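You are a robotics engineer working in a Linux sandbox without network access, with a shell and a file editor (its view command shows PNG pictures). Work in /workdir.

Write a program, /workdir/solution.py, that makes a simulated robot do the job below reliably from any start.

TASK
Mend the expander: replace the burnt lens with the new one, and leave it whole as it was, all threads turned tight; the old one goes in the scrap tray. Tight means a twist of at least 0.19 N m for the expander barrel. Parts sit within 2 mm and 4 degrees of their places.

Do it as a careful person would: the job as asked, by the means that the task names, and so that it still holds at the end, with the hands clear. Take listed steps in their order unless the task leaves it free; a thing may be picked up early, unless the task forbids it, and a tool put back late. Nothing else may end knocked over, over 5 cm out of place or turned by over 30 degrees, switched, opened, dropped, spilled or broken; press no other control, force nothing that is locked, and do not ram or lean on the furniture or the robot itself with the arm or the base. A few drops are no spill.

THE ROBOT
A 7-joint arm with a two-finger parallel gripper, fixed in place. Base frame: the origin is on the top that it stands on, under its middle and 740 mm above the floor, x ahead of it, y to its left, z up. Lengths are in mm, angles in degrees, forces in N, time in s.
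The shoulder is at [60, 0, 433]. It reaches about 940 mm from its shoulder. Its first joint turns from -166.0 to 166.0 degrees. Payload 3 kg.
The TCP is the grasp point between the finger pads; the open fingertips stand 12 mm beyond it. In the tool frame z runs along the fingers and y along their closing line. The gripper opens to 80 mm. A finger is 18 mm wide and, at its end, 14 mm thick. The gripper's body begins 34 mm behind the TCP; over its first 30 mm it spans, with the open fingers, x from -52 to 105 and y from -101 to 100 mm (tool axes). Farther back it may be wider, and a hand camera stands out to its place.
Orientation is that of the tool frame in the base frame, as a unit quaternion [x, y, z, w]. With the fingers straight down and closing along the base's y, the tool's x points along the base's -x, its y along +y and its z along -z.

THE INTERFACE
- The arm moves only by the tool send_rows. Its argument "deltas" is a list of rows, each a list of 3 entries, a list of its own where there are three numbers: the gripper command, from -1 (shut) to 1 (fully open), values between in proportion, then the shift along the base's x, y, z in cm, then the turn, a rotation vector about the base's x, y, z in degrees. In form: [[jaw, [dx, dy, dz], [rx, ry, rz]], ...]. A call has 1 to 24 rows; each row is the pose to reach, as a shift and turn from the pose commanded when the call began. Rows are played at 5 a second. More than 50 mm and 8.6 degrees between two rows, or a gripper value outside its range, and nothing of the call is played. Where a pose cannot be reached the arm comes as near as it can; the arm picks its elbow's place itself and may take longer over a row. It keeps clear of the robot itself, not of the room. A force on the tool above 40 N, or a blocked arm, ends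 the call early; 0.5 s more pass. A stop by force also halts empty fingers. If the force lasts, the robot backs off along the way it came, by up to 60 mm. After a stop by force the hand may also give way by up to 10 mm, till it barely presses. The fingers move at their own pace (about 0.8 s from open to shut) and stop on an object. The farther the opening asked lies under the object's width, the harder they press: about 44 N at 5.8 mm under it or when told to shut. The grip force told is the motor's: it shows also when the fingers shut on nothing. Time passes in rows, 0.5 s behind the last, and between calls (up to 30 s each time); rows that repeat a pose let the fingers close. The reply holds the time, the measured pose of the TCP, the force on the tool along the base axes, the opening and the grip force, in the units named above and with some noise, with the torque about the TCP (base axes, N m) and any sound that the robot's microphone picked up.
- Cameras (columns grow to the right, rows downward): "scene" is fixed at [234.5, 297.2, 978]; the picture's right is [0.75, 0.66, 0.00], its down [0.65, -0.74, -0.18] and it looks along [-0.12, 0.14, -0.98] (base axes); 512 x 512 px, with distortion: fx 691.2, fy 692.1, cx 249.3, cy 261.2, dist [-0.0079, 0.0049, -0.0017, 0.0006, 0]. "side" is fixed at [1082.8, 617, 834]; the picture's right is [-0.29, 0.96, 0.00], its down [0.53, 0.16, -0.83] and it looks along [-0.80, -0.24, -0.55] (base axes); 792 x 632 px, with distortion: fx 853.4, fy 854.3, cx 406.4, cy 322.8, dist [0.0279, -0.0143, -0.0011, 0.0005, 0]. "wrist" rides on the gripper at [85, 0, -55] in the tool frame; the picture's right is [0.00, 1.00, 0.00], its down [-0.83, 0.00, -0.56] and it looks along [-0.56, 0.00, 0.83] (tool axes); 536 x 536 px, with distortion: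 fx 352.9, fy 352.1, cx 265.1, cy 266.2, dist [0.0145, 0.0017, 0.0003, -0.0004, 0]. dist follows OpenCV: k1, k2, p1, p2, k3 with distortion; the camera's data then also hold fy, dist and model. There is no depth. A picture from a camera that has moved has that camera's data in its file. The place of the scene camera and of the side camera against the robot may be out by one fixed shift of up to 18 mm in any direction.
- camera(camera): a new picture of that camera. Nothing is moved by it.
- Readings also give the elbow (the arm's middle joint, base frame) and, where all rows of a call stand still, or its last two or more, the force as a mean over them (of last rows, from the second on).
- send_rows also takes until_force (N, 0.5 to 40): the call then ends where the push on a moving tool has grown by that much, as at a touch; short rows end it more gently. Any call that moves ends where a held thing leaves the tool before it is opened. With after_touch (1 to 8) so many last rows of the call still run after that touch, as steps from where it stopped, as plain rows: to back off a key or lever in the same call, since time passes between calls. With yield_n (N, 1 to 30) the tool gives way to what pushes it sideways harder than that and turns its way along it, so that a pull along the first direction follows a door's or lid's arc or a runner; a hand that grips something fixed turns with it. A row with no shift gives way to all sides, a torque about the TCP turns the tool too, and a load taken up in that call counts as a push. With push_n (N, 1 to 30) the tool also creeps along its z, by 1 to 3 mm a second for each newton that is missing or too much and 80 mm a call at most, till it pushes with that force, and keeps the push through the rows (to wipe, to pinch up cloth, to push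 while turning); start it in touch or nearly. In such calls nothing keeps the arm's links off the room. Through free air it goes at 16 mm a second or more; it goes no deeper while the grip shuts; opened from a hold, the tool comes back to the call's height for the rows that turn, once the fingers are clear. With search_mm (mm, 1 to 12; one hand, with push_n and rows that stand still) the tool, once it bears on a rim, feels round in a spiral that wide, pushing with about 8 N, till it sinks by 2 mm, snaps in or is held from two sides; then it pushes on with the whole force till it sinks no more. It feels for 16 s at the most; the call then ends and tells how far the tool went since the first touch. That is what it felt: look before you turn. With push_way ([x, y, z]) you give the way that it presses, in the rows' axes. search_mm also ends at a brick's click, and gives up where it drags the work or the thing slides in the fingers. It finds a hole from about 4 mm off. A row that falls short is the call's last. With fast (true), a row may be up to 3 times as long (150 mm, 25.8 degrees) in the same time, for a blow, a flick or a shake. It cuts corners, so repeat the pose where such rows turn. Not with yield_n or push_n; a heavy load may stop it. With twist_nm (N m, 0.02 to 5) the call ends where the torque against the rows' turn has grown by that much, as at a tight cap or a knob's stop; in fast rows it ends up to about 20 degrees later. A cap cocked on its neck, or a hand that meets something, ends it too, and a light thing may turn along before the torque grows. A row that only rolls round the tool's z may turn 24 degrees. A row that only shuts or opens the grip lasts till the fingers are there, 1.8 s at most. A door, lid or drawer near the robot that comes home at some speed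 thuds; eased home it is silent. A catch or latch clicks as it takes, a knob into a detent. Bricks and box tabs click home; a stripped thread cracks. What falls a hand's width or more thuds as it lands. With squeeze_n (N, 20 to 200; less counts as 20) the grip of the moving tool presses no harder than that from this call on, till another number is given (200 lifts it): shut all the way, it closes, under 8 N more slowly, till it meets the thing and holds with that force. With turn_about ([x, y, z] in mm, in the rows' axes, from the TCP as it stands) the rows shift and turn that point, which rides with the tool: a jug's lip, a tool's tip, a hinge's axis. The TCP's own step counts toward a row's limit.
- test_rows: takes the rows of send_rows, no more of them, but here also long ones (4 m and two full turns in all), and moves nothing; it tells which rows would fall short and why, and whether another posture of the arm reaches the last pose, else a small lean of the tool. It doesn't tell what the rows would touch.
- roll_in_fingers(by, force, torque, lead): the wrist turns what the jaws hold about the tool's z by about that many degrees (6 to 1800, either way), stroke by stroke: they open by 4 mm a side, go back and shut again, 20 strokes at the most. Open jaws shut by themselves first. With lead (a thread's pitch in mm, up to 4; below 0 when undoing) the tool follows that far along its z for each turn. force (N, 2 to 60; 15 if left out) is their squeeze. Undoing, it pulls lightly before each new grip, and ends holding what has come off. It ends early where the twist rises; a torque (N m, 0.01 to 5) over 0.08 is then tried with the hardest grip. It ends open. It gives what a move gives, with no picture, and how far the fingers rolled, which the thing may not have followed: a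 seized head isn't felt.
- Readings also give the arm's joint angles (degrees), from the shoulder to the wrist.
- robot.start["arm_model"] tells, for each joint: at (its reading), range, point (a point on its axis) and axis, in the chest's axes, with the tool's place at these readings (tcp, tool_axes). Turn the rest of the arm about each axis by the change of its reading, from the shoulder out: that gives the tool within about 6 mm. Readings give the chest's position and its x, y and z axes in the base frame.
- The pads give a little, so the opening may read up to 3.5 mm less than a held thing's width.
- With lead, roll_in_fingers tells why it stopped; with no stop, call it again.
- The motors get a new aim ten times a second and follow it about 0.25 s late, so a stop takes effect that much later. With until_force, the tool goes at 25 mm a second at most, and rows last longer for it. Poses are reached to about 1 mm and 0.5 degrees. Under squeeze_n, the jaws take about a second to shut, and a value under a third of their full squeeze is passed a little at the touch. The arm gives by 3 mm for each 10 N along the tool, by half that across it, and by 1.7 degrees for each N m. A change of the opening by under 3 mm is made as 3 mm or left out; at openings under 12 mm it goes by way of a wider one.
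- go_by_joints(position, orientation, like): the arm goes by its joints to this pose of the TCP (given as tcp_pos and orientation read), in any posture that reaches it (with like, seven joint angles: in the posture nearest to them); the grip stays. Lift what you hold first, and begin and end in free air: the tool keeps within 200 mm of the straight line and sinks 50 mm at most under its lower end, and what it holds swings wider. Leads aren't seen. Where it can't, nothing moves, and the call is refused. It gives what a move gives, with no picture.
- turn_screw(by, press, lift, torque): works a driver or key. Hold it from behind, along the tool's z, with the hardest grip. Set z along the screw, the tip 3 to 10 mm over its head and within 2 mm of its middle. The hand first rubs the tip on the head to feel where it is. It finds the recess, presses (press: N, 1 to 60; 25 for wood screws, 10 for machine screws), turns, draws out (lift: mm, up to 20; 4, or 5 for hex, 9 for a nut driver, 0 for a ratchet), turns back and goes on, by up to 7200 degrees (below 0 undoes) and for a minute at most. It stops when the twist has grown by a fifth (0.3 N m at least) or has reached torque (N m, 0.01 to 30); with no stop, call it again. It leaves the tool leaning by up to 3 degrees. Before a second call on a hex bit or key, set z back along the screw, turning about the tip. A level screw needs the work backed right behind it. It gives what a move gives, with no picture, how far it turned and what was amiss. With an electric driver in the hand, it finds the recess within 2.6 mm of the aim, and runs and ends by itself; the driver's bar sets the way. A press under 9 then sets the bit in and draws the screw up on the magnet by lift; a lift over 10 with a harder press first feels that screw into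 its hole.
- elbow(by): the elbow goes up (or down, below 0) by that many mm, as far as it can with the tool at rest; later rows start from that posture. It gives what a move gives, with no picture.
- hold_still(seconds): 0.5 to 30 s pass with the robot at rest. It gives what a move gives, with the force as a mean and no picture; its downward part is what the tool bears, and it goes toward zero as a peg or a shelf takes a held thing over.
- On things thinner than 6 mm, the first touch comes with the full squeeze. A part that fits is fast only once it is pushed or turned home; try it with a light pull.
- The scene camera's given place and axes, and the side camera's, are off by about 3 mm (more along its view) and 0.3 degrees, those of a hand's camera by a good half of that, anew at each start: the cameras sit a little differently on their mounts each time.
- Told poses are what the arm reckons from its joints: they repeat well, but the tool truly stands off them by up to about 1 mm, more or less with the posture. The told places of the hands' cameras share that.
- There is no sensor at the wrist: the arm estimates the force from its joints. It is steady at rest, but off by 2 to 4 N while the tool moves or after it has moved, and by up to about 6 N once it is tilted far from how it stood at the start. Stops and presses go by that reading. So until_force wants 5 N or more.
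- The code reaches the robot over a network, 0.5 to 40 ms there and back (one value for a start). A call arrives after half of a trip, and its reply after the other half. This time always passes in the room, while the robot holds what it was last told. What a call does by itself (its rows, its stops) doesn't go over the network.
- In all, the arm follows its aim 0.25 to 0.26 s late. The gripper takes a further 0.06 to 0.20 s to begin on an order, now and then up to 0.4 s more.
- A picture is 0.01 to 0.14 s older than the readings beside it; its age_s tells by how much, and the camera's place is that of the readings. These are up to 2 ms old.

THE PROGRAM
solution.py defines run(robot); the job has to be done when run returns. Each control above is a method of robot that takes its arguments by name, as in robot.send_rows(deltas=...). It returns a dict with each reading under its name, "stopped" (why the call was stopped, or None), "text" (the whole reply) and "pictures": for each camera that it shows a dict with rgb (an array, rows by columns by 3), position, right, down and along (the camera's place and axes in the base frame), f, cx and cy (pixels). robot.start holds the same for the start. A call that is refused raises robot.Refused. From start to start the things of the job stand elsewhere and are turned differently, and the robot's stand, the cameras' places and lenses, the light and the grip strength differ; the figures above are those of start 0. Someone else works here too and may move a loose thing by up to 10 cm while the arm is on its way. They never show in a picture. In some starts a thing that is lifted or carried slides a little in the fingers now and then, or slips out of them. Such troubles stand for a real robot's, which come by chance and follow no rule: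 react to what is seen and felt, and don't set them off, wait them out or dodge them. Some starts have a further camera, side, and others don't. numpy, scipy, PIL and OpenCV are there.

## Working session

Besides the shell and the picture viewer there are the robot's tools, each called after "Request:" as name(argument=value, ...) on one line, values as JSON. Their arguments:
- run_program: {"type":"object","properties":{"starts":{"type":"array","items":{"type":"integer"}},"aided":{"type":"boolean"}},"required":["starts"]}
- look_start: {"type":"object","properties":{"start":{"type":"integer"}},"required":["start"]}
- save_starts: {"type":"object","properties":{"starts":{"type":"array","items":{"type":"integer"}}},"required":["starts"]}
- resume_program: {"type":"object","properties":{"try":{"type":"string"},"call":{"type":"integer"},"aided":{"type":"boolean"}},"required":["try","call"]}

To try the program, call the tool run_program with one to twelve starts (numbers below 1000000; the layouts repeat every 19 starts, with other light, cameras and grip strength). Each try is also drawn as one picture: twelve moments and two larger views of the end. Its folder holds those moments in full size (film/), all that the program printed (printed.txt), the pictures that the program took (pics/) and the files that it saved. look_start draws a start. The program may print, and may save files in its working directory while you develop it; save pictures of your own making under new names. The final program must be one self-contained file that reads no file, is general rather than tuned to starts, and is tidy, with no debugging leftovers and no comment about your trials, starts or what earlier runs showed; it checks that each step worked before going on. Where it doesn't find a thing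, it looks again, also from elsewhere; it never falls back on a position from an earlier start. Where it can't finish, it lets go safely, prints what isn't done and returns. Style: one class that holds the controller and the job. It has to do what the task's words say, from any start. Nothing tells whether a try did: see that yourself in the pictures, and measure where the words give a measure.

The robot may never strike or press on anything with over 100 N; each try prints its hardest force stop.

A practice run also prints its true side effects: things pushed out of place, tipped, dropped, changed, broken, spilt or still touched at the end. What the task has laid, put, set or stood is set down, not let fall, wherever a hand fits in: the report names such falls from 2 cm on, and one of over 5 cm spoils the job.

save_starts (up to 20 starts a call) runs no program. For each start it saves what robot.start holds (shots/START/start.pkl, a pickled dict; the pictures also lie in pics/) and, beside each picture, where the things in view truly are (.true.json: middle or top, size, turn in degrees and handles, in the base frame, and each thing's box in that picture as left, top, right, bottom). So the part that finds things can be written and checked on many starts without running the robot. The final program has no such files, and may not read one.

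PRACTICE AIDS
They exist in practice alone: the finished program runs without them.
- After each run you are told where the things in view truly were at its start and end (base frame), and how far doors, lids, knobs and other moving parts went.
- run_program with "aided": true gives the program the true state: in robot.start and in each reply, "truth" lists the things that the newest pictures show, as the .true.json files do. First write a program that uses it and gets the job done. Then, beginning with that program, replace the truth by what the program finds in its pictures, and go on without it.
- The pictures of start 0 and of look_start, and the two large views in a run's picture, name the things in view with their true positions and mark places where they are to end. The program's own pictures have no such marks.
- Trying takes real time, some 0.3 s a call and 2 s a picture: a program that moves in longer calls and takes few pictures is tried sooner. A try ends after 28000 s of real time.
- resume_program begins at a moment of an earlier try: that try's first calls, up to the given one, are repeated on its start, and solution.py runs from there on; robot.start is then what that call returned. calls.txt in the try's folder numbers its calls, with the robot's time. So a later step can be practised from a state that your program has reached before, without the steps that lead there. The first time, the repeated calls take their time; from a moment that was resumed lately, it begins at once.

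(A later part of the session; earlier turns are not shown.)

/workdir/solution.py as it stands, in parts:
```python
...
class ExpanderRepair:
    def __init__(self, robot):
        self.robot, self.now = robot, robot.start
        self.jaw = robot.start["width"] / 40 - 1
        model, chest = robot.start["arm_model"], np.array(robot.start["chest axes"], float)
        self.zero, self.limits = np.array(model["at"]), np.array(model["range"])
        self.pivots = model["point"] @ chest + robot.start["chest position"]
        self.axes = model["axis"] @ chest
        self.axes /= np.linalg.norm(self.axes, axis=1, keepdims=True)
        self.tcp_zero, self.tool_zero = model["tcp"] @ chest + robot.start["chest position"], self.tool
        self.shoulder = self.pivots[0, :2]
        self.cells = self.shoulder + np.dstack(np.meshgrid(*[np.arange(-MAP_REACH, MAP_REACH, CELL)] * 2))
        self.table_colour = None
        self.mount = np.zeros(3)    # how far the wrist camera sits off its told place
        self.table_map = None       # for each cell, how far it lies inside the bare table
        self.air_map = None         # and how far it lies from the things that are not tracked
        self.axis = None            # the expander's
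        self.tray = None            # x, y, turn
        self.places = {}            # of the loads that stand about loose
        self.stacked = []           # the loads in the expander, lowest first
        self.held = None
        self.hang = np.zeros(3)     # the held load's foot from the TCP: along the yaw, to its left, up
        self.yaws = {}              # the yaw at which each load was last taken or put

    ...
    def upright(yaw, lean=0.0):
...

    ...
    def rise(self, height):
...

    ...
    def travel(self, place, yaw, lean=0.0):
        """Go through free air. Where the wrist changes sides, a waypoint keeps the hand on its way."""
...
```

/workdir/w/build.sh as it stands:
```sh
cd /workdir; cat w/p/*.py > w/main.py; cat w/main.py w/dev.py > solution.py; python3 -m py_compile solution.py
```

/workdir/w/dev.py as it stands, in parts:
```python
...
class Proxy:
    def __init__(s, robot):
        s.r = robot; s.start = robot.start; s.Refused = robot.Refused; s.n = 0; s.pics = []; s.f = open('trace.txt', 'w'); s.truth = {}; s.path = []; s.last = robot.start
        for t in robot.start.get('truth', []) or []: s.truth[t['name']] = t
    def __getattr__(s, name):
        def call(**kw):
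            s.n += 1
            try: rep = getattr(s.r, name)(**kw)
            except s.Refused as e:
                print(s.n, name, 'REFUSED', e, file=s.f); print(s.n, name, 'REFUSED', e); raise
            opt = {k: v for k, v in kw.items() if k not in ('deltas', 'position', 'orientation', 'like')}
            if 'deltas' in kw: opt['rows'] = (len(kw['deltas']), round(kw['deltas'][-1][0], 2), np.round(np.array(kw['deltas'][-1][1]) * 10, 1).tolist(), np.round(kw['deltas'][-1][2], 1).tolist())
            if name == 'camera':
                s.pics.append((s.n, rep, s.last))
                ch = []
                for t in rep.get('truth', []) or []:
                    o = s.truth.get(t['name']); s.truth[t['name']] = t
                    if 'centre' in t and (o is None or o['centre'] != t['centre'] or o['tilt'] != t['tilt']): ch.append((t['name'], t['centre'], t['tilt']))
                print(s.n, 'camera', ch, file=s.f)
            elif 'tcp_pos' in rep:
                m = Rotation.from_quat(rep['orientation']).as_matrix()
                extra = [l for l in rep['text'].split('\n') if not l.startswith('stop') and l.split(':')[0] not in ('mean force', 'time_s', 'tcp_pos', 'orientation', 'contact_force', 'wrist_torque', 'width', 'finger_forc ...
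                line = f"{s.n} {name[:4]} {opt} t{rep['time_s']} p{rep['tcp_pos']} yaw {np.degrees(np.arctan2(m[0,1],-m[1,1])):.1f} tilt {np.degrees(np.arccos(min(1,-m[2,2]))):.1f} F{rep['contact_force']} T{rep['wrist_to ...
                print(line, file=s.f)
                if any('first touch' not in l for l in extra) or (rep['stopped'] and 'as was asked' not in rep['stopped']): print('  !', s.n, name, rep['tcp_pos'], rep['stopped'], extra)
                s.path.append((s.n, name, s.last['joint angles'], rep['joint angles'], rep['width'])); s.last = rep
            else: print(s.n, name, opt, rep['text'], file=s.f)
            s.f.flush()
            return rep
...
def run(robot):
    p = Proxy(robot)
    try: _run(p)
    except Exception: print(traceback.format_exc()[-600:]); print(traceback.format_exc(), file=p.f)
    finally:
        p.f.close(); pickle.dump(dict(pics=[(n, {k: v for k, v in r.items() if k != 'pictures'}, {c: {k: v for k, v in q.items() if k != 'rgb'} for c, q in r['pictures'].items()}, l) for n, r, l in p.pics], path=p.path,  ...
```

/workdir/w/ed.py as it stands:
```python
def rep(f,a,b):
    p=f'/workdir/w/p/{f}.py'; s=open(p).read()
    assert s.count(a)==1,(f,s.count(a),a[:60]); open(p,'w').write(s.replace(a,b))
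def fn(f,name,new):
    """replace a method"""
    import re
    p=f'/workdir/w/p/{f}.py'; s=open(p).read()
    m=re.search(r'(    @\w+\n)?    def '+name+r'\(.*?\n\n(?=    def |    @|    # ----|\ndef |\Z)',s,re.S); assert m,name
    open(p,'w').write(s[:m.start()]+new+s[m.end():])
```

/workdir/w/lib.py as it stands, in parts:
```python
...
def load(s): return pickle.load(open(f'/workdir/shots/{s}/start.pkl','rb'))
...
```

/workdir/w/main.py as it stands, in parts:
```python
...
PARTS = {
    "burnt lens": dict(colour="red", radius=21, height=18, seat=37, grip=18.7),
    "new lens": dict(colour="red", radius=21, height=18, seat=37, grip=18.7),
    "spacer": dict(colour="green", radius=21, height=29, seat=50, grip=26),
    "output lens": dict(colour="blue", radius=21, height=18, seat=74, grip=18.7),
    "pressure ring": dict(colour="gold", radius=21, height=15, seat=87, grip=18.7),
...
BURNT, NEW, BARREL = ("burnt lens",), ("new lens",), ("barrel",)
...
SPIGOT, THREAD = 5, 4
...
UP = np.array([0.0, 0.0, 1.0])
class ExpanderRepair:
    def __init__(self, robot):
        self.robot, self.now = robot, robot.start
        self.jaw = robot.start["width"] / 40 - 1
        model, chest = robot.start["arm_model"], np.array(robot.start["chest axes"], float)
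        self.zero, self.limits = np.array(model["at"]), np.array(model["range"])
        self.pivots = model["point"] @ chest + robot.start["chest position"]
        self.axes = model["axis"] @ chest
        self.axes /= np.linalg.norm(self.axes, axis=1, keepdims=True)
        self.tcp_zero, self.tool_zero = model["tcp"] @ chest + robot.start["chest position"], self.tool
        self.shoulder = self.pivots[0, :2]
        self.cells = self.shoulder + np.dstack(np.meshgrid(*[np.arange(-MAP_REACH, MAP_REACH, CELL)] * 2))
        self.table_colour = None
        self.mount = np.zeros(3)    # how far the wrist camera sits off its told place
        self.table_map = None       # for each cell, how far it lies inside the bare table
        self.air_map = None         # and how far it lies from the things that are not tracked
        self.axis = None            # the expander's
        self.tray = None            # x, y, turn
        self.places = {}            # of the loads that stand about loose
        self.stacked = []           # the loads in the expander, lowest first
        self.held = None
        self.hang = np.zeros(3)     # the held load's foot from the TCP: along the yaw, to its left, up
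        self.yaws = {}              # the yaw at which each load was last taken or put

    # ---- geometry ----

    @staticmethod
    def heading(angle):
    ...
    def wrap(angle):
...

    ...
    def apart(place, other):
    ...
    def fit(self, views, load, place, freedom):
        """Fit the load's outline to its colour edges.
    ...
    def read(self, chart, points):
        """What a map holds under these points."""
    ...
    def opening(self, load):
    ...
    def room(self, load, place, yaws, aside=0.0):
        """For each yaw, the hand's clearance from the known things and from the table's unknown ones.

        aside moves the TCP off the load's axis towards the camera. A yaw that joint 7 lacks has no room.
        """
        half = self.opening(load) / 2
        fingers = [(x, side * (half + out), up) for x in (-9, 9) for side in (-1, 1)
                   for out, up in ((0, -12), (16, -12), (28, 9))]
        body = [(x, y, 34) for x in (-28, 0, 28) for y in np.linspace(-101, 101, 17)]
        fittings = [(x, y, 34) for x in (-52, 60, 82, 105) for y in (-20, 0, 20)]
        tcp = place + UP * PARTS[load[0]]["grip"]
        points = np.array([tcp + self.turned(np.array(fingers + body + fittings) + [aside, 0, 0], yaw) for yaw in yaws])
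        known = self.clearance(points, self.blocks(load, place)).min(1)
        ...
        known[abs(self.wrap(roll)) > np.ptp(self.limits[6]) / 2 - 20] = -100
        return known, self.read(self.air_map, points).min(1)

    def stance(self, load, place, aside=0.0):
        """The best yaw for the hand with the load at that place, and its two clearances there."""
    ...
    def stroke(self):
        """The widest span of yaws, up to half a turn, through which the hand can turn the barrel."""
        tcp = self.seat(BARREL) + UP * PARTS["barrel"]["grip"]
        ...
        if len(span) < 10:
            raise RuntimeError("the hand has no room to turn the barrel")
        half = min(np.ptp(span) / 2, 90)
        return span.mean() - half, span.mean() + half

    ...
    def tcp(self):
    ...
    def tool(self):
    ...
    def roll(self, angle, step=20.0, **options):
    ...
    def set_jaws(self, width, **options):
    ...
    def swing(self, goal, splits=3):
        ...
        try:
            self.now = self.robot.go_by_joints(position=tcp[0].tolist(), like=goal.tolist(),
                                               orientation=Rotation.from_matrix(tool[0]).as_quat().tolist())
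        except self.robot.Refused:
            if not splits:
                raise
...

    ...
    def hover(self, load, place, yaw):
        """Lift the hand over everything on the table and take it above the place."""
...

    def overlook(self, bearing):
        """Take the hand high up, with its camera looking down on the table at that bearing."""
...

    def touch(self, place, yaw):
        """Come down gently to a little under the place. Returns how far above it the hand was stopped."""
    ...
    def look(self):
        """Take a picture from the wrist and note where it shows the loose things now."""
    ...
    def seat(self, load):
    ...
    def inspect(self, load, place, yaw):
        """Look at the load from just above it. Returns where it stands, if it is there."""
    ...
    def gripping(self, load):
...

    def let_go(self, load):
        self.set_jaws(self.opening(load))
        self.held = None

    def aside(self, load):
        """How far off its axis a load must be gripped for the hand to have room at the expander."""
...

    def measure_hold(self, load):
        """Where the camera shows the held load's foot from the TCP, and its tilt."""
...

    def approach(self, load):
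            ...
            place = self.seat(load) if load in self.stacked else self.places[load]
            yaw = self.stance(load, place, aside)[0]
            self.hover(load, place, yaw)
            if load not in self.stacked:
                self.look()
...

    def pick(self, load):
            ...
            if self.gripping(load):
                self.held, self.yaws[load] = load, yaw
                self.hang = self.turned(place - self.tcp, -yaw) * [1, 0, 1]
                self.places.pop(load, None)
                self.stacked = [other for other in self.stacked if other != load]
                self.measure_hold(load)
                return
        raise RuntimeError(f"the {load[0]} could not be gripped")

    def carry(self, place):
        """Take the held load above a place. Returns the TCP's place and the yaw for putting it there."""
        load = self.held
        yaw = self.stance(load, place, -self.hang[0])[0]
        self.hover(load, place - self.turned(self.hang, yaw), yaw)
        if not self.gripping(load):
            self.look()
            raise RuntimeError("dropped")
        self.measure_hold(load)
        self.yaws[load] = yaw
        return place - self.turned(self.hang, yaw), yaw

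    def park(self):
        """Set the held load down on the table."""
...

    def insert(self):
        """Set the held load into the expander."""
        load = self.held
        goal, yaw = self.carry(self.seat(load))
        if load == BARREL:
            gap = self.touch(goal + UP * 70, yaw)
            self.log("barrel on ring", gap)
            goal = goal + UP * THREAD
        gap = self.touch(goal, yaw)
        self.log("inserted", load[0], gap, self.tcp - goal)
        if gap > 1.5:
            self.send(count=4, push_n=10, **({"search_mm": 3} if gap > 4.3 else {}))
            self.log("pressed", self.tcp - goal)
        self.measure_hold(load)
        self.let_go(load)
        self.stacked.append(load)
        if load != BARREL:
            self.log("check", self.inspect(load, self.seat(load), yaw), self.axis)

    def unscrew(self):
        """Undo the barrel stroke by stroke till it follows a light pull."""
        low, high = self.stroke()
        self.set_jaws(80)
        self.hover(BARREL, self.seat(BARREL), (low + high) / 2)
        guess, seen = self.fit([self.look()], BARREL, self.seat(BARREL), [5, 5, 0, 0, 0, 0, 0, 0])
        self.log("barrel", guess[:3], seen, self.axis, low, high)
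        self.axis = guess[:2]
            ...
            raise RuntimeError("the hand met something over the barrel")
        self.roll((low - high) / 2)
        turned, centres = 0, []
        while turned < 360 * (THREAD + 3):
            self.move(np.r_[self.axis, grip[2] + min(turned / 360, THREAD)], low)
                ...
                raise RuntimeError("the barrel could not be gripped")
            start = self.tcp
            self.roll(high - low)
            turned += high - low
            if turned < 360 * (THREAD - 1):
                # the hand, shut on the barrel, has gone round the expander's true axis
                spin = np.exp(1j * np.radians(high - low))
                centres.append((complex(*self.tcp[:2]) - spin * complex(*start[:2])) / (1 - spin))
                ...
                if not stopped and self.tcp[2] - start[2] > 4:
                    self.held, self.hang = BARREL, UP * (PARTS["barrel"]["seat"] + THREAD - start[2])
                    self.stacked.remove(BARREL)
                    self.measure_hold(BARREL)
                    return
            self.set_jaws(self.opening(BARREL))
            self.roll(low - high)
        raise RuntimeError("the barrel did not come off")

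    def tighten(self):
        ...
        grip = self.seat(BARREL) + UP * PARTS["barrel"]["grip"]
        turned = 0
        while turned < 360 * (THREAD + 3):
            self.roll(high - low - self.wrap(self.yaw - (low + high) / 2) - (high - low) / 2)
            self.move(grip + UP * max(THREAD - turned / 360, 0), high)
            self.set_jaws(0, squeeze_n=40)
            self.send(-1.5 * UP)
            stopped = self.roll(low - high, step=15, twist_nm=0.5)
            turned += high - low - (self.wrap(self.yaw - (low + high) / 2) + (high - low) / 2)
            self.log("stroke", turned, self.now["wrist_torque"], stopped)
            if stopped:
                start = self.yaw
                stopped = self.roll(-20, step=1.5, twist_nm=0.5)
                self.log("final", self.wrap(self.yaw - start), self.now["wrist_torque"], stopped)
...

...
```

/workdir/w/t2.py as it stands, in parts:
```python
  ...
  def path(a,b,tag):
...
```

```bash
cd /workdir; grep -rh "test_rows" runs/*/trace.txt runs/*/printed.txt runs/*/calls.txt 2>/dev/null | cut -c1-400 | sort | uniq | head -12; grep -l "test_rows" runs/*/solution.py; ls runs; cat w/t4.py; cat w/lib.py w/sheet.py
```

```text
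1 0.1 s test_rows
1 test_rows {'rows': (8, -1, [215.1, 46.7, -0.2], [0, 0, 0])} every row is in reach
10 0.4 s test_rows
10 8.4 s test_rows
11 0.4 s test_rows
11 8.4 s test_rows
12 0.4 s test_rows
12 8.4 s test_rows
126 206.1 s test_rows
13 0.5 s test_rows
13 8.4 s test_rows
14 0.5 s test_rows
runs/002_start2/solution.py
runs/003_start2/solution.py
runs/004_start2/solution.py
runs/005_start2/solution.py
runs/006_start2/solution.py
runs/007_start2/solution.py
runs/008_start2/solution.py
runs/009_start2/solution.py
runs/010_start2/solution.py
runs/011_start2/solution.py
runs/012_start15/solution.py
runs/013_start15/solution.py
runs/019_start2/solution.py
002_start2
003_start2
004_start2
005_start2
006_start2
007_start2
008_start2
009_start2
010_start2
011_start2
012_start15
013_start15
014_start5
015_start0
015_start1
015_start10
015_start11
015_start12
015_start2
015_start3
015_start4
015_start6
015_start7
015_start8
015_start9
016_start13
016_start14
016_start15
016_start16
016_start17
016_start18
016_start19
016_start21
016_start24
016_start34
017_start2
018_start2
019_start2
020_start2
import sys,glob,time; sys.path.insert(0,'w')
from lib import *
exec(open('w/main.py').read())
np.set_printoptions(precision=0,suppress=True,linewidth=200)
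fs=sorted(glob.glob('/workdir/runs/01[456]_start*/log.pkl'),key=lambda f:int(f.split('start')[1].split('/')[0]))[:19]
ims=[]
class R: pass
for f in fs:
    n=int(f.split('start')[1].split('/')[0]); L=pickle.load(open(f,'rb')); T={}
    for r in L:
        for t in r.get('truth',[]): T[t['name']]=t
    r=R(); r.start=load(n); e=ExpanderRepair(r)
    ps=[r['pictures']['wrist'] for r in L[:3]]
    e.table_colour=np.median([p['rgb'][40:330,140:400] for p in ps],(0,1,2)).astype(np.float32)
    vs=[e.tinted(p) for p in ps]
    e.axis=np.array(T['expander barrel']['centre'][:2]); e.places[NEW]=np.r_[T['new lens']['centre'][:2],0]; e.tray=[t for t in map(e.spot_tray,vs) if t is not None][-1]
    e.stacked=[BURNT,PILE,BARREL]; e.map_table(vs)
    o=np.dstack([e.plan(vs[1],ps[1]['rgb'][...,k],0) for k in (2,1,0)]).astype(np.uint8); bare=e.air_map>0; o[~bare]=o[~bare]//2+np.array([100,0,0],np.uint8); o[bare&(o.sum(2)==0)]=150
    def px(p): return ((np.array(p)[...,:2]-e.cells[0,0])/CELL).astype(np.int32)
    def draw(ld,pl,col,aside=0):
        yaw,k,u=e.stance(ld,pl,aside); e.yaws[ld]=yaw
        pts=np.array([[-28,-101,0],[28,-101,0],[28,-20,0],[105,-20,0],[105,20,0],[28,20,0],[28,101,0],[-28,101,0],[-28,20,0],[-52,20,0],[-52,-20,0],[-28,-20,0]])
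        cv2.polylines(o,[px(pl+e.turned(pts+[aside,0,0],yaw))],True,col,1); cv2.circle(o,tuple(px(pl)),int(PARTS[ld[0]]['radius']/CELL),col,1)
        return '%s r%d y%d k%d u%d'%(ld[0][:3],e.polar(pl)[0],e.wrap(yaw-e.polar(pl)[1]),k,u)
    t0=time.time(); out=[e.wrap(np.array(e.stroke())-e.polar(e.axis)[1])]
    try:
        e.stacked=[BURNT,PILE]; p=e.parking(BARREL); out.append(draw(BARREL,p,(0,0,0))); e.places[BARREL]=p
        out.append(draw(PILE,e.seat(PILE),(0,255,255)))
        e.stacked=[BURNT]; p=e.parking(PILE); out.append(draw(PILE,p,(0,160,0))); e.places[PILE]=p
        a=e.aside(BURNT); out.append(draw(BURNT,e.seat(BURNT),(255,255,255),a)+' a%d'%a); e.stacked=[]
        out.append(draw(BURNT,np.r_[e.tray[:2],4],(255,0,255),a)); out.append(draw(NEW,e.places[NEW],(0,0,255),a))
    except RuntimeError as x: out.append(str(x))
    print(n,*out,'%.1f'%(time.time()-t0),sep=' | ')
    c=((np.array(T['expander barrel']['centre'][:2])-e.shoulder)*1.15+MAP_REACH)/CELL; c=c.astype(int)
    o=cv2.copyMakeBorder(o,200,200,200,200,0)[c[1]+40:c[1]+360,c[0]+40:c[0]+360][::-1].copy()
    cv2.putText(o,str(n),(5,18),0,0.55,(0,255,0),2); ims.append(o)
while len(ims)%5: ims.append(np.zeros_like(ims[0]))
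cv2.imwrite('w/a.png',np.vstack([np.hstack(ims[i:i+5]) for i in range(0,len(ims),5)]))
import pickle,json,cv2,numpy as np
def load(s): return pickle.load(open(f'/workdir/shots/{s}/start.pkl','rb'))
def truth(s):
    seen={}
    for c in ('scene','side','wrist'):
        try: t=json.load(open(f'/workdir/shots/{s}/pics/000_{c}.true.json'))
        except: continue
        for th in t['things']: seen.setdefault(th['name'],th)
    return seen
def proj(p,X):
    X=np.asarray(X,float); d=X-np.asarray(p['position'])
    z=d@np.asarray(p['along']); x=d@np.asarray(p['right'])/z; y=d@np.asarray(p['down'])/z
    k1,k2,p1,p2,k3=p.get('dist',[0]*5); r2=x*x+y*y; g=1+k1*r2+k2*r2**2+k3*r2**3
    xd=x*g+2*p1*x*y+p2*(r2+2*x*x); yd=y*g+p1*(r2+2*y*y)+2*p2*x*y
    return np.stack([p['f']*xd+p['cx'],p.get('fy',p['f'])*yd+p['cy']],-1)
def ortho(p,z,x0,x1,y0,y1,res=1.0):
    xs=np.arange(x0,x1,res); ys=np.arange(y1,y0,-res)
    X,Y=np.meshgrid(xs,ys); uv=proj(p,np.stack([X,Y,np.full_like(X,z)],-1)).astype(np.float32)
    return cv2.remap(p['rgb'],uv[...,0],uv[...,1],cv2.INTER_LINEAR)
import sys,glob,cv2,numpy as np,os
d=sys.argv[1]; pat=sys.argv[2] if len(sys.argv)>2 else '*'; sz=int(sys.argv[3]) if len(sys.argv)>3 else 536; cols=int(sys.argv[4]) if len(sys.argv)>4 else 3
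lo=int(sys.argv[5]) if len(sys.argv)>5 else 1; hi=int(sys.argv[6]) if len(sys.argv)>6 else 9999
fs=[f for f in sorted(glob.glob(f'/workdir/runs/{d}*/pics/*{pat}.png')) if lo<=int(os.path.basename(f).split('_')[0])<=hi]
ims=[]
for f in fs:
    im=cv2.imread(f); k=sz/max(im.shape[:2]); im=cv2.resize(im,None,fx=k,fy=k,interpolation=cv2.INTER_AREA)
    o=np.zeros((sz,sz,3),np.uint8); o[:im.shape[0],:im.shape[1]]=im[:sz,:sz]
    cv2.putText(o,os.path.basename(f)[:-4],(5,18),0,0.55,(0,255,0),2); ims.append(o)
while len(ims)%cols: ims.append(np.zeros_like(ims[0]))
cv2.imwrite('/workdir/w/a.png',np.vstack([np.hstack(ims[i:i+cols]) for i in range(0,len(ims),cols)]))
print(len(fs))
```

```bash
cd /workdir; grep -rh "test_rows" runs/*/trace.txt 2>/dev/null | grep -v "every row" | cut -c1-420 | head -4; python3 - <<'E'
import pickle
L=pickle.load(open('/workdir/runs/020_start2/log.pkl','rb'))
print(L['pics'][5][3]['text']); print(L['pics'][5][3].keys()); print(L['pics'][5][1].keys())
E
python3 w/sheet.py 020 wrist 400 4 82 112
```

```text
time_s: 95.5
tcp_pos: [368.0, -112.2, 169.5]
orientation: [0.985, -0.171, -0.001, 0.0]
contact_force: [0.3, 0.8, -2.0]
wrist_torque: [-0.11, 0.26, 0.01]
width: 52.8
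finger_force: 39.9
joint angles: [7.8, 24.0, -35.7, 138.8, -146.3, -25.3, -37.0]
elbow: [254.0, -21.9, 695.1]
chest position: [0.1, 0.1, 433.1]
chest axes: [[1.0, 0.0, 0.0], [0.0, 1.0, 0.0], [0.0, 0.0, 1.0]]
dict_keys(['stopped', 'text', 'time_s', 'tcp_pos', 'orientation', 'contact_force', 'wrist_torque', 'width', 'finger_force', 'joint angles', 'elbow', 'chest position', 'chest axes', 'truth', 'pictures'])
dict_keys(['stopped', 'text', 'taken', 'truth'])
7
```

View /workdir/w/a.png

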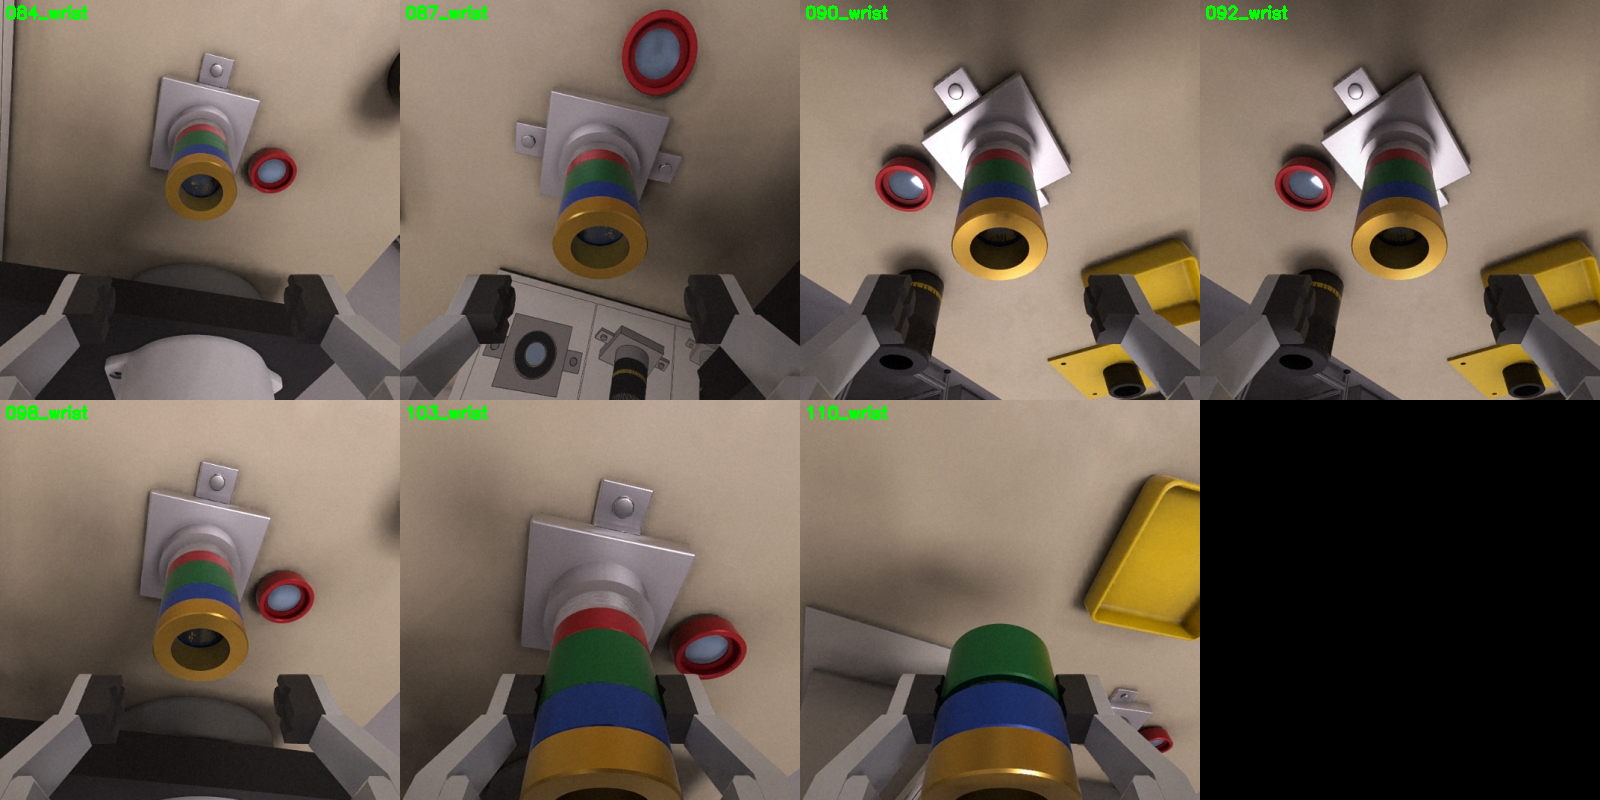

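```bash
cd /workdir/w; cat > e.py <<'E'
from ed import *
rep('0head',"""        self.yaws = {}              # the yaw at which each load was last taken or put
""","""        self.yaws = {}              # the yaw at which each load was last taken or put
        self.cramped = []           # places and yaws at which the arm would meet itself
        self.seen = set()           # the loose loads in the newest picture
        self.slide_zero = None
""")
rep('4room',"""        return known, self.read(self.air_map, points).min(1)
""","""        for other, yaw in self.cramped:
            known[(abs(self.wrap(yaws - yaw)) < 15) & (self.apart(place, other) < 20)] = -100
        return known, self.read(self.air_map, points).min(1)
""")
rep('4room',"half = min(np.ptp(span) / 2, 90)","half = min(np.ptp(span) / 2, 85)")
rep('4room',"The widest span of yaws, up to half a turn, through","The widest span of yaws, short of half a turn, through")
fn('5move','send','''    def rows(self, shift, turn, count):
        count = int(np.clip(np.ceil(count), 1, 24))
        return [[self.jaw, (np.multiply(shift, share) / 10).tolist(), np.multiply(turn, share).tolist()]
                for share in np.arange(1, count + 1) / count]

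    def note(self, reply):
        """Keep a move's readings, and break off the work at hand if the load has left the fingers."""
        self.now = reply
        if self.held and not self.gripping(self.held):
            raise InterruptedError(f"the {self.held[0]} has left the fingers")

    def send(self, shift=(0, 0, 0), turn=(0, 0, 0), count=1, **options):
        """Shift and turn the hand in so many even rows. Returns whether the move ended early."""
        self.note(self.robot.send_rows(deltas=self.rows(shift, turn, count), **options))
        return bool(self.now["stopped"]) or "out of reach" in self.now["text"]

    def reaches(self, place):
        """Whether the hand can go straight there without the arm meeting itself."""
        rows = self.rows(place - self.tcp, (0, 0, 0), np.linalg.norm(place - self.tcp) / 15)
        return "every row is in reach" in self.robot.test_rows(deltas=rows)["text"]

''')
fn('5move','roll','''    def roll(self, yaw, step=20.0, **options):
        """Roll the hand about its own axis to that yaw."""
        angle = self.wrap(yaw - self.yaw)
        return self.send(turn=-angle * self.tool[:, 2], count=abs(angle) / step, **options)

''')
rep('5move',"""            self.now = self.robot.go_by_joints(position=tcp[0].tolist(), like=goal.tolist(),
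                                               orientation=Rotation.from_matrix(tool[0]).as_quat().tolist())
""","""            self.note(self.robot.go_by_joints(position=tcp[0].tolist(), like=goal.tolist(),
                                              orientation=Rotation.from_matrix(tool[0]).as_quat().tolist()))
""")
rep('5move',"""    def overlook(""","""    def station(self, load, place, aside):
        \"\"\"Take the hand above the place, at a yaw at which it can come down there. Returns the yaw.\"\"\"
        for _ in range(8):
            yaw, known, _ = self.stance(load, place, aside)
            if known < 0:
                break
            grip = place + self.turned(np.array([aside, 0, PARTS[load[0]]["grip"]]), yaw)
            self.hover(load, np.r_[grip[:2], place[2]], yaw)
            if self.reaches(grip - 3 * UP):
                return yaw
            self.cramped.append((place, yaw))
        raise RuntimeError(f"the hand has no room for the {load[0]}")

    def overlook(""")
fn('7job','let_go','''    def let_go(self, load):
        self.held = None
        self.set_jaws(self.opening(load))

''')
fn('7job','measure_hold','''    def held_place(self):
        """Where the camera shows the held load's foot, reckoned from the TCP as hang is."""
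        guess, seen = self.fit([self.look()], self.held[:1], self.tcp + self.turned(self.hang, self.yaw),
                               [0.3, 0.3, 8, 0.5, 0.5, 0, 0, 0])
        hang, tilt = self.turned(np.array([guess[:3] - self.tcp, [*guess[3:5], 0]]), -self.yaw)
        self.log("hold", self.held[0], hang, tilt[:2], seen, "reckoned", self.hang)
        return hang

    def take(self, load, hang):
        self.held, self.hang = load, hang
        self.places.pop(load, None)
        self.stacked = [other for other in self.stacked if other != load]
        self.slide_zero = self.held_place() - self.hang

''')
rep('7job',"""            yaw = self.stance(load, place, aside)[0]
            self.hover(load, place, yaw)
            if load not in""","""            yaw = self.station(load, place, aside)
            if load not in""")
rep('7job',"""                self.held, self.yaws[load] = load, yaw
                self.hang = self.turned(place - self.tcp, -yaw) * [1, 0, 1]
                self.places.pop(load, None)
                self.stacked = [other for other in self.stacked if other != load]
                self.measure_hold(load)
                return
""","""                self.yaws[load] = yaw
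                self.take(load, self.turned(place - self.tcp, -yaw) * [1, 0, 1])
                return
""")
fn('7job','carry','''    def carry(self, place):
        """Take the held load above a place. Returns the TCP's place and the yaw for putting it there."""
        yaw = self.yaws[self.held] = self.station(self.held, place, -self.hang[0])
        slide = self.held_place() - self.slide_zero - self.hang
        if slide[2] < -1.5:
            self.hang[2] += slide[2]
            self.log("slid", slide)
        return place - self.turned(self.hang, yaw), yaw

''')
fn('7job','insert','''    def insert(self):
        """Set the held load into the expander."""
        load = self.held
        goal, yaw = self.carry(self.seat(load))
        if load == BARREL:
            gap = self.touch(goal + UP * 70, yaw)
            self.log("barrel on ring", gap)
            if gap > -1.5:
                self.send(count=4, push_n=8, search_mm=4)
                self.log("searched", self.tcp - goal)
            goal = goal + UP * THREAD
        gap = self.touch(goal, yaw)
        self.log("inserted", load[0], gap, self.tcp - goal)
        if gap > 1.5:
            self.send(count=8, push_n=10)
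            self.log("pressed", self.tcp - goal)
        if self.tcp[2] - goal[2] > 3:
            self.send(count=4, push_n=10, search_mm=3)
            self.log("searched", self.tcp - goal)
        self.held_place()
        self.let_go(load)
        self.stacked.append(load)
        if load != BARREL:
            self.log("check", self.inspect(load, self.seat(load), yaw), self.axis)

''')
rep('7job',"""        self.roll((low - high) / 2)
        turned, centres = 0, []
""","""        self.roll(low)
        turned, centres = 0, []
""")
rep('7job',"""            start = self.tcp
            self.roll(high - low)
            turned += high - low
""","""            start, first = self.tcp, self.yaw
            self.roll(high)
            turned += self.wrap(self.yaw - first)
""")
rep('7job',"np.radians(high - low))","np.radians(self.yaw - first))")
rep('7job',"""                    self.held, self.hang = BARREL, UP * (PARTS["barrel"]["seat"] + THREAD - start[2])
                    self.stacked.remove(BARREL)
                    self.measure_hold(BARREL)
""","""                    self.take(BARREL, UP * (PARTS["barrel"]["seat"] + THREAD - start[2]))
""")
rep('7job',"            self.roll(low - high)\n        raise","            self.roll(low)\n        raise")
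rep('7job',"""            self.roll(high - low - self.wrap(self.yaw - (low + high) / 2) - (high - low) / 2)
""","""            self.roll(high)
""")
rep('7job',"""            self.send(-1.5 * UP)
            stopped = self.roll(low - high, step=15, twist_nm=0.5)
            turned += high - low - (self.wrap(self.yaw - (low + high) / 2) + (high - low) / 2)
""","""            if not turned:
                self.send(-1.5 * UP)
            stopped = self.roll(low, step=15, twist_nm=0.5)
            turned += self.wrap(high - self.yaw)
""")
rep('7job',"self.roll(-20, step=1.5, twist_nm=0.5)","self.roll(self.yaw - 20, step=1.5, twist_nm=0.6)")
rep('7job',"""        turned = 0
        while turned < 360 * (THREAD + 3):
            self.roll(high)""","""        turned = 0
        self.roll((low + high) / 2)
        while turned < 360 * (THREAD + 3):
            self.roll(high)""")
E
python3 e.py; python3 - <<'E'
s=open('/workdir/w/dev.py').read()
s=s.replace("line = f\"{s.n} {name[:4]} {opt} t{rep['time_s']}","line = f\"{s.n} {name[:4]} {opt} R{time.time()-s.t0:.0f} t{rep['time_s']}").replace("s.n = 0;","s.n = 0; s.t0 = time.time();")
s=s.replace("""    except Exception: print(traceback.format_exc()[-600:]); print(traceback.format_exc(), file=p.f)
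""","""    except Exception: print(traceback.format_exc()[-300:]); print(traceback.format_exc(), file=p.f); p.camera(camera='wrist'); p.hold_still(seconds=2); p.camera(camera='wrist')
""")
s=s.replace("print(s.n, name, 'REFUSED', e, file=s.f); print(s.n, name, 'REFUSED', e); raise","print(s.n, name, 'REFUSED', e, file=s.f); raise")
s=s.replace("""if any('first touch' not in l for l in extra) or (rep['stopped'] and 'as was asked' not in rep['stopped']): print('  !', s.n, name, rep['tcp_pos'], rep['stopped'], extra)""","""if any('first touch' not in l for l in extra) or (rep['stopped'] and 'asked' not in rep['stopped']): print('  !', s.n, name[:4], rep['tcp_pos'], (rep['stopped'] or '')[:90], str(extra)[-110:])""")
open('/workdir/w/dev.py','w').write(s)
E
sh build.sh
```

```text
(no output)
```

Request:
run_program(starts=[15,5,12,1], aided=true)

```text
start 15: the program ran to its end; ended at 434 s after 297 calls; force stops 0; side effects: none; picture: runs/021_start15/film.png
truly, at the start (base frame, mm): new lens middle [384.0, 212.0, 9.0], turned -87.0 degrees; output lens middle [200.0, 196.0, 83.0], turned 45.0 degrees; pressure ring middle [200.0, 196.0, 95.0], turned 45.0 degrees; expander barrel middle [200.0, 196.0, 69.0], turned 45.0 degrees; exp scrap top [305.0, 326.0, 4.0], turned -137.0 degrees; expander leaflet middle [61.0, 472.0, 133.0], turned 44.0 degrees; scrap tray middle [305.0, 326.0, 13.0], turned -137.0 degrees; slotted post middle [373.0, 525.0, 55.0], turned 43.0 degrees
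truly, at the end (base frame, mm): new lens middle [200.0, 196.0, 46.0], turned -57.0 degrees; output lens middle [201.0, 195.0, 83.0], turned -39.0 degrees; pressure ring middle [201.0, 195.0, 95.0], turned -38.0 degrees; expander barrel middle [200.0, 196.0, 69.0], turned 50.0 degrees; burnt lens middle [302.0, 328.0, 13.0], turned 46.0 degrees; exp scrap top [304.0, 326.0, 4.0], turned -137.0 degrees; scrap tray middle [304.0, 326.0, 13.0], turned -137.0 degrees; expander leaflet middle [61.0, 472.0, 133.0], turned 44.0 degrees; slotted post middle [373.0, 525.0, 55.0], turned 43.0 degrees; guard roof middle [501.0, 447.0, 16.0], turned 45.0 degrees

start 5: the program ran to its end; ended at 204 s after 143 calls; force stops 0; side effects: none; picture: runs/021_start5/film.png
truly, at the start (base frame, mm): new lens middle [64.0, 331.0, 9.0], turned -2.0 degrees; output lens middle [129.0, 267.0, 83.0], turned 45.0 degrees; pressure ring middle [129.0, 267.0, 95.0], turned 45.0 degrees; expander barrel middle [129.0, 267.0, 69.0], turned 45.0 degrees; exp scrap top [282.0, 204.0, 4.0], turned -112.0 degrees; slotted post middle [303.0, 595.0, 55.0], turned 43.0 degrees; expander leaflet middle [-78.0, 444.0, 133.0], turned 54.0 degrees; beam dump middle [366.0, 659.0, 18.0], turned 45.0 degrees; guard roof middle [430.0, 518.0, 16.0], turned 45.0 degrees; scrap tray middle [282.0, 204.0, 13.0], turned -112.0 degrees
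truly, at the end (base frame, mm): new lens middle [64.0, 331.0, 9.0], turned -2.0 degrees; spacer tube middle [368.0, 296.0, 15.0], turned 12.0 degrees; output lens middle [368.0, 296.0, 33.0], turned 12.0 degrees; pressure ring middle [368.0, 296.0, 45.0], turned 12.0 degrees; expander barrel middle [236.0, 356.0, 39.0], turned -60.0 degrees; burnt lens middle [129.0, 267.0, 46.0], turned 45.0 degrees; exp scrap top [282.0, 204.0, 4.0], turned -112.0 degrees; scrap tray middle [282.0, 204.0, 13.0], turned -112.0 degrees; expander leaflet middle [-78.0, 444.0, 133.0], turned 54.0 degrees; slotted post middle [303.0, 595.0, 55.0], turned 43.0 degrees; guard roof middle [430.0, 518.0, 16.0], turned 45.0 degrees
proach(load)
                 ~~~~~~~~~~~~~^^^^^^
  File "solution.py", line 570, in approach
    yaw = self.station(load, place, aside)
  File "solution.py", line 444, in station
    raise RuntimeError(f"the hand has no room for the {load[0]}")
RuntimeError: the hand has no room for the burnt lens

start 12: the program ran to its end; ended at 3 s after 4 calls; force stops 0; side effects: none; picture: runs/021_start12/film.png
truly, at the start (base frame, mm): new lens middle [49.0, 349.0, 9.0], turned -9.0 degrees; output lens middle [153.0, 330.0, 83.0], turned 90.0 degrees; pressure ring middle [153.0, 330.0, 95.0], turned 90.0 degrees; expander barrel middle [153.0, 330.0, 69.0], turned 90.0 degrees; exp scrap top [129.0, 543.0, 4.0], turned 88.0 degrees; scrap tray middle [129.0, 543.0, 13.0], turned 88.0 degrees; slotted post middle [43.0, 685.0, 55.0], turned 88.0 degrees; guard roof middle [188.0, 720.0, 16.0], turned 90.0 degrees; expander leaflet middle [-131.0, 447.0, 133.0], turned 99.0 degrees
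truly, at the end (base frame, mm): new lens middle [49.0, 349.0, 9.0], turned -9.0 degrees; output lens middle [153.0, 330.0, 83.0], turned 90.0 degrees; pressure ring middle [153.0, 330.0, 95.0], turned 90.0 degrees; expander barrel middle [153.0, 330.0, 69.0], turned 90.0 degrees; exp scrap top [129.0, 543.0, 4.0], turned 88.0 degrees; scrap tray middle [129.0, 543.0, 13.0], turned 88.0 degrees; slotted post middle [43.0, 685.0, 55.0], turned 88.0 degrees; guard roof middle [188.0, 720.0, 16.0], turned 90.0 degrees; expander leaflet middle [-131.0, 447.0, 133.0], turned 99.0 degrees
attr(s.r, name)(**kw)
               ~~~~~~~~~~~~~~~~~~^^^^^^
           ~~~~~~~~~~~~^^
Refused: 1.0025 is not a number from -1 to 1

start 1: the program ran to its end; ended at 3 s after 4 calls; force stops 0; side effects: none; picture: runs/021_start1/film.png
truly, at the start (base frame, mm): new lens middle [30.0, -475.0, 9.0], turned 64.0 degrees; output lens middle [97.0, -280.0, 83.0], turned -90.0 degrees; pressure ring middle [97.0, -280.0, 95.0], turned -90.0 degrees; expander barrel middle [97.0, -280.0, 69.0], turned -90.0 degrees; exp scrap top [163.0, -451.0, 4.0], turned -103.0 degrees; scrap tray middle [163.0, -451.0, 13.0], turned -103.0 degrees; slotted post middle [207.0, -635.0, 55.0], turned -92.0 degrees; guard roof middle [62.0, -670.0, 16.0], turned -90.0 degrees; beam dump middle [207.0, -725.0, 18.0], turned -90.0 degrees
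truly, at the end (base frame, mm): new lens middle [30.0, -475.0, 9.0], turned 64.0 degrees; output lens middle [97.0, -280.0, 83.0], turned -90.0 degrees; pressure ring middle [97.0, -280.0, 95.0], turned -90.0 degrees; expander barrel middle [97.0, -280.0, 69.0], turned -90.0 degrees; exp scrap top [163.0, -451.0, 4.0], turned -103.0 degrees; scrap tray middle [163.0, -451.0, 13.0], turned -103.0 degrees; slotted post middle [207.0, -635.0, 55.0], turned -92.0 degrees; guard roof middle [62.0, -670.0, 16.0], turned -90.0 degrees; beam dump middle [207.0, -725.0, 18.0], turned -90.0 degrees
attr(s.r, name)(**kw)
               ~~~~~~~~~~~~~~~~~~^^^^^^
           ~~~~~~~~~~~~^^
Refused: 1.0025 is not a number from -1 to 1
```

```bash
cd /workdir; cat > w/tr.sh <<'E'
# tr.sh RUN lo hi [width] : compact trace between call numbers
awk -v lo=$2 -v hi=$3 '/^[0-9]+ /{n=$1} n>=lo && n<=hi' /workdir/runs/$1/trace.txt | sed -E "s/send \{/{/; s/'rows': //; s/'until_force'/uf/; s/out of reach, approached as far as the arm can//; s/; the commanded pose.*//; s/the force on the tool changed by as much as was asked/FORCE/; s/ T\[[^]]*\]//; s/, \[-?0\.[0-9], -?0\.[0-9], -?0\.[0-9]\]\)/)/; s/, /,/g" | cut -c1-${4:-170}
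E
cat > w/lg.sh <<'E'
# lg.sh RUN : log lines
awk '/^[0-9]+ /{n=$1} /^  #/ && !/centre|pull|stroke/{print n, $0}' /workdir/runs/$1/trace.txt | sed -E 's/ +/ /g; s/; the commanded.*//' | cut -c1-${2:-130}
E
sh w/lg.sh 021_start15; tail -2 runs/021_start15/trace.txt | cut -c1-200; sh w/lg.sh 021_start5; sh w/tr.sh 021_start5 128 150 | grep -v '^ '
```

```text
12 # barrel [199.16 196.12 30. ] [0.71] [199.38 196.8 ] -38.9 60.1
94 # hold barrel [ 0.64 0.09 -57.75] [-0.23 0.49] [0.55] reckoned [ -0. -0. -58.5]
98 # hold barrel [ -0.25 -0.09 -58.74] [-0.08 -1.28] [0.69] reckoned [ -0. -0. -58.5]
100 # parked barrel [295.9 92.11 0. ] -0.3
111 # calibrated [198.71 196.31 50. 0. 0. -0.43 -0.4 -1.07] [0.81 0.81 0.97] was [199.83 196.07]
117 # inspect spacer [199.83 196.07 50. ] [198.82 196.49 50. ]
121 # hold spacer [ 0.3 0.32 -25.08] [-0.33 0.11] [0.33] reckoned [ 0.61 0. -25.9 ]
126 # hold spacer [ 0.3 -0.2 -24.2] [0.15 0.13] [0.35] reckoned [ 0.61 0. -25.9 ]
128 # parked spacer [175.9 320.11 0. ] 0.3
136 # inspect burnt lens [199.83 196.07 37. ] [199.42 196.01 37. ]
140 # hold burnt lens [ -4.54 0.52 -18.03] [0.16 0.84] [1.] reckoned [ -4.53 -0. -18.8 ]
147 # hold burnt lens [ -4.51 0.52 -18.4 ] [0.34 0.72] [0.99] reckoned [ -4.53 -0. -18.8 ]
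149 # scrapped [305.3 328.02 42.71] 0.0
157 # inspect new lens [383.62 212.65 0. ] [383.66 212.86 0. ]
161 # hold new lens [ -4.51 0.27 -17.88] [0.05 1.21] [1.] reckoned [ -4.8 -0. -18.7]
168 # hold new lens [ -4.5 0.32 -18.08] [-0.17 1.21] [0.97] reckoned [ -4.8 -0. -18.7]
170 # inserted new lens -0.2 [-0.53 -0.14 -0.2 ]
171 # hold new lens [ -4.7 0.32 -17.93] [-0.17 0.94] [1.] reckoned [ -4.8 -0. -18.7]
174 # check [199.28 197. 37. ] [199.83 196.07]
182 # inspect spacer [174.26 320.6 0. ] [174.14 320.6 0. ]
186 # hold spacer [ 0.14 -0.14 -26.78] [-0.1 0.11] [0.28] reckoned [ 0.32 0. -26.1 ]
191 # hold spacer [ 0.21 -0.05 -26.64] [0.12 0.09] [0.33] reckoned [ 0.32 0. -26.1 ]
193 # inserted spacer 0.2 [-0.36 0.15 0.2 ]
194 # hold spacer [ 0.08 -0.21 -26.2 ] [-0. 0.11] [0.4] reckoned [ 0.32 0. -26.1 ]
197 # check [199.49 196.01 50. ] [199.83 196.07]
204 # inspect barrel [296.54 93.5 0. ] [296.28 93.2 0. ]
208 # hold barrel [ 0.62 0.64 -57.45] [-0.17 0.21] [0.68] reckoned [ 0.45 0. -57.8 ]
212 # hold barrel [ 0.6 0.7 -57. ] [-0.12 0.1 ] [0.76] reckoned [ 0.45 0. -57.8 ]
214 # barrel on ring -2.4
216 # inserted barrel 0.1 [0.4 0.04 0.1 ]
217 # hold barrel [ 1.4 0.78 -57.89] [-0.05 -0.08] [0.44] reckoned [ 0.45 0. -57.8 ]
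295 # final -7.92 [0.06, 0.21, 0.0] True
296 send {'rows': (2, 0.65, [0.0, 0.0, 0.0], [0.0, 0.0, 0.0])} R648 t432.2 p[200.2, 196.2, 87.4] yaw -9.1 tilt 0.2 F[-0.3, -0.6, -0.4] T[0.06, 0.02, 0.19] w66.2 0.0 q[14, 26, 17, 158, -118, 8, -21]  
297 send {'rows': (4, 0.65, [0.0, 0.0, 77.6], [0.0, 0.0, 0.0])} R650 t434.4 p[199.7, 196.4, 165.5] yaw -9.2 tilt 0.4 F[-1.4, 0.2, -0.3] T[0.0, -0.19, 0.05] w66.2 0.0 q[89, 15, -47, 157, -135, -17, 9] 
12 # barrel [129.8 265.5 30. ] [0.63] [131.34 265.09] 32.17 137.17
88 # hold barrel [ -0.7 -0.15 -56.34] [ 0.69 -0.91] [0.54] reckoned [ -0. -0. -57.2]
95 # hold barrel [ -0.21 -0.4 -56.64] [ 0.43 -1.18] [0.71] reckoned [ -0. -0. -57.2]
97 # parked barrel [235.9 356. 0. ] -0.2
109 # calibrated [129.72 266.63 50. 0. 0. -0.39 -1.69 -1.25] [0.81 0.83 0.85] was [129.53 266.66]
115 # inspect spacer [129.53 266.66 50. ] [129.9 266.6 50. ]
119 # hold spacer [ -0.1 -0.22 -25.52] [0.17 0.12] [0.39] reckoned [ 0.2 0. -25.6]
126 # hold spacer [ 0. -0.43 -26.14] [0.22 0.03] [0.42] reckoned [ 0.2 0. -25.6]
128 # parked spacer [367.9 296. 0. ] 0.5
128 {uf: 6,(10,-1.0,[0.1,0.3,-10.8])} R291 t188.7 p[367.9,296.2,26.1] yaw 42.2 tilt 0.1 F[-0.5,-0.4,-1.9] w41.3 36.3 q[43,40,0,141,-2,-1,-176] stopped in row 9: FORCE
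129 {(2,0.45,[0.0,0.0,0.0])} R292 t189.8 p[368.0,296.3,25.9] yaw 42.2 tilt 0.1 F[-0.1,-0.6,-0.8] w58.3 0.1 q[43,40,0,141,-2,-1,-176]  
130 {(2,0.45,[0.0,0.0,0.0])} R293 t190.7 p[368.0,296.3,25.9] yaw 42.2 tilt 0.1 F[0.1,-0.5,-0.8] w58.3 0.0 q[43,40,0,141,-2,-1,-176]  
131 {(6,0.45,[0.0,0.0,109.1])} R295 t192.5 p[367.7,296.0,134.6] yaw 42.3 tilt 0.0 F[-0.8,-0.7,-1.8] w58.3 0.1 q[40,19,2,149,-4,11,-175]  
132 go_b {} R297 t194.9 p[289.1,342.1,138.2] yaw 56.0 tilt 11.8 F[-0.8,-1.0,-0.4] w58.3 0.2 q[54,20,-9,148,-77,-1,-113]  
133 go_b {} R299 t197.3 p[129.6,266.5,135.0] yaw 90.5 tilt 0.1 F[-0.2,-0.5,-1.3] w58.3 0.1 q[87,21,-20,147,-147,-14,-53]  
134 test_rows {(6,0.45,[-0.1,0.2,-82.3])} would fall short: row 6 (row 6: the arm would meet the robot's body; short by 7.0 mm and 0.0 degrees; no clear posture reaches t
135 go_b {} R301 t198.9 p[129.6,266.6,134.8] yaw 51.3 tilt 0.1 F[-0.6,0.0,-0.5] w58.3 0.0 q[88,22,-22,147,-144,-14,-18]  
136 test_rows {(6,0.45,[-0.1,0.1,-82.1])} would fall short: row 6 (row 6: the arm would meet the robot's body; short by 5.0 mm and 0.0 degrees; no clear posture reaches t
137 go_b {} R302 t200.2 p[129.4,266.3,134.7] yaw 75.5 tilt 0.0 F[-0.7,-0.2,0.1] w58.3 0.1 q[84,21,-16,146,-153,-13,-32]  
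138 test_rows {(6,0.45,[0.1,0.4,-82.0])} would fall short: row 6 (row 6: the arm would meet the robot's body; short by 7.0 mm and 0.0 degrees; no clear posture reaches th
139 go_b {} R304 t201.8 p[129.3,266.6,134.5] yaw 105.3 tilt 0.2 F[-0.7,-1.0,-0.1] w58.3 0.0 q[86,22,-18,146,-150,-14,-64]  
140 test_rows {(6,0.45,[0.2,0.1,-81.8])} would fall short: row 6 (row 6: the arm would meet the robot's body; short by 6.0 mm and 0.0 degrees; no clear posture reaches th
Traceback (most recent call last):
RuntimeError: the hand has no room for the burnt lens

141 camera [('output lens',[368.0,296.0,33.0],0),('pressure ring',[368.0,296.0,45.0],0)]
142 hold {'seconds': 2} R308 t204.4 p[129.3,266.7,134.5] yaw 105.2 tilt 0.2 F[-0.8,-1.0,-0.1] w58.3 0.0 q[86,22,-18,146,-150,-14,-64]  
143 camera []
```

```bash
cd /workdir; python3 - <<'E'
import sys; sys.path.insert(0,'w')
from ed import *
rep('0head','self.jaw = robot.start["width"] / 40 - 1','self.jaw = min(robot.start["width"] / 40 - 1, 1.0)')
E
sh w/build.sh; cat >> solution.py <<'E'
def _run(robot):
    e = ExpanderRepair(robot); print(e.limits.tolist())
    ax = np.array([129.4, 266.6, 0]) if robot.start['joint angles'][0] and abs(robot.start['pictures']['scene']['position'][0]) >= 0 and [t for t in robot.start['truth'] if t['name']=='expander barrel'][0]['centre'][0] < 150 else np.array([199.8, 196.1, 0])
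    e.rise(400); e.overlook(70); e.set_jaws(58)
    y0 = 90 if ax[0] < 150 else 30
    e.travel(ax + 170 * UP, y0)
    for lean, aside in ((0, 0), (0, 3), (0, 5), (0, 7), (0, 10), (6, 0), (-6, 0), (10, 0), (-10, 0)):
        out = []
        for yaw in y0 + np.array([-45, -30, -15, 0, 15, 30, 45]):
            turn = Rotation.from_matrix(e.upright(yaw, lean) @ e.tool.T).as_rotvec(degrees=True)
            rows = [[e.jaw, ((ax + e.turned(np.array([aside, 0, z]), yaw) - e.tcp) / 10).tolist(), turn.tolist()] for z in [130, 100] + list(range(76, 44, -2))]
            t = robot.r.test_rows(deltas=rows)['text']
            import re
            m = re.search(r'\(row (\d+)', t)
            out.append(44 if 'every row' in t else ([130, 100] + list(range(76, 44, -2)))[int(m.group(1)) - 1])
        print(lean, aside, out)
    print(e.upright(0, 10))
E
```

```text
(no output)
```

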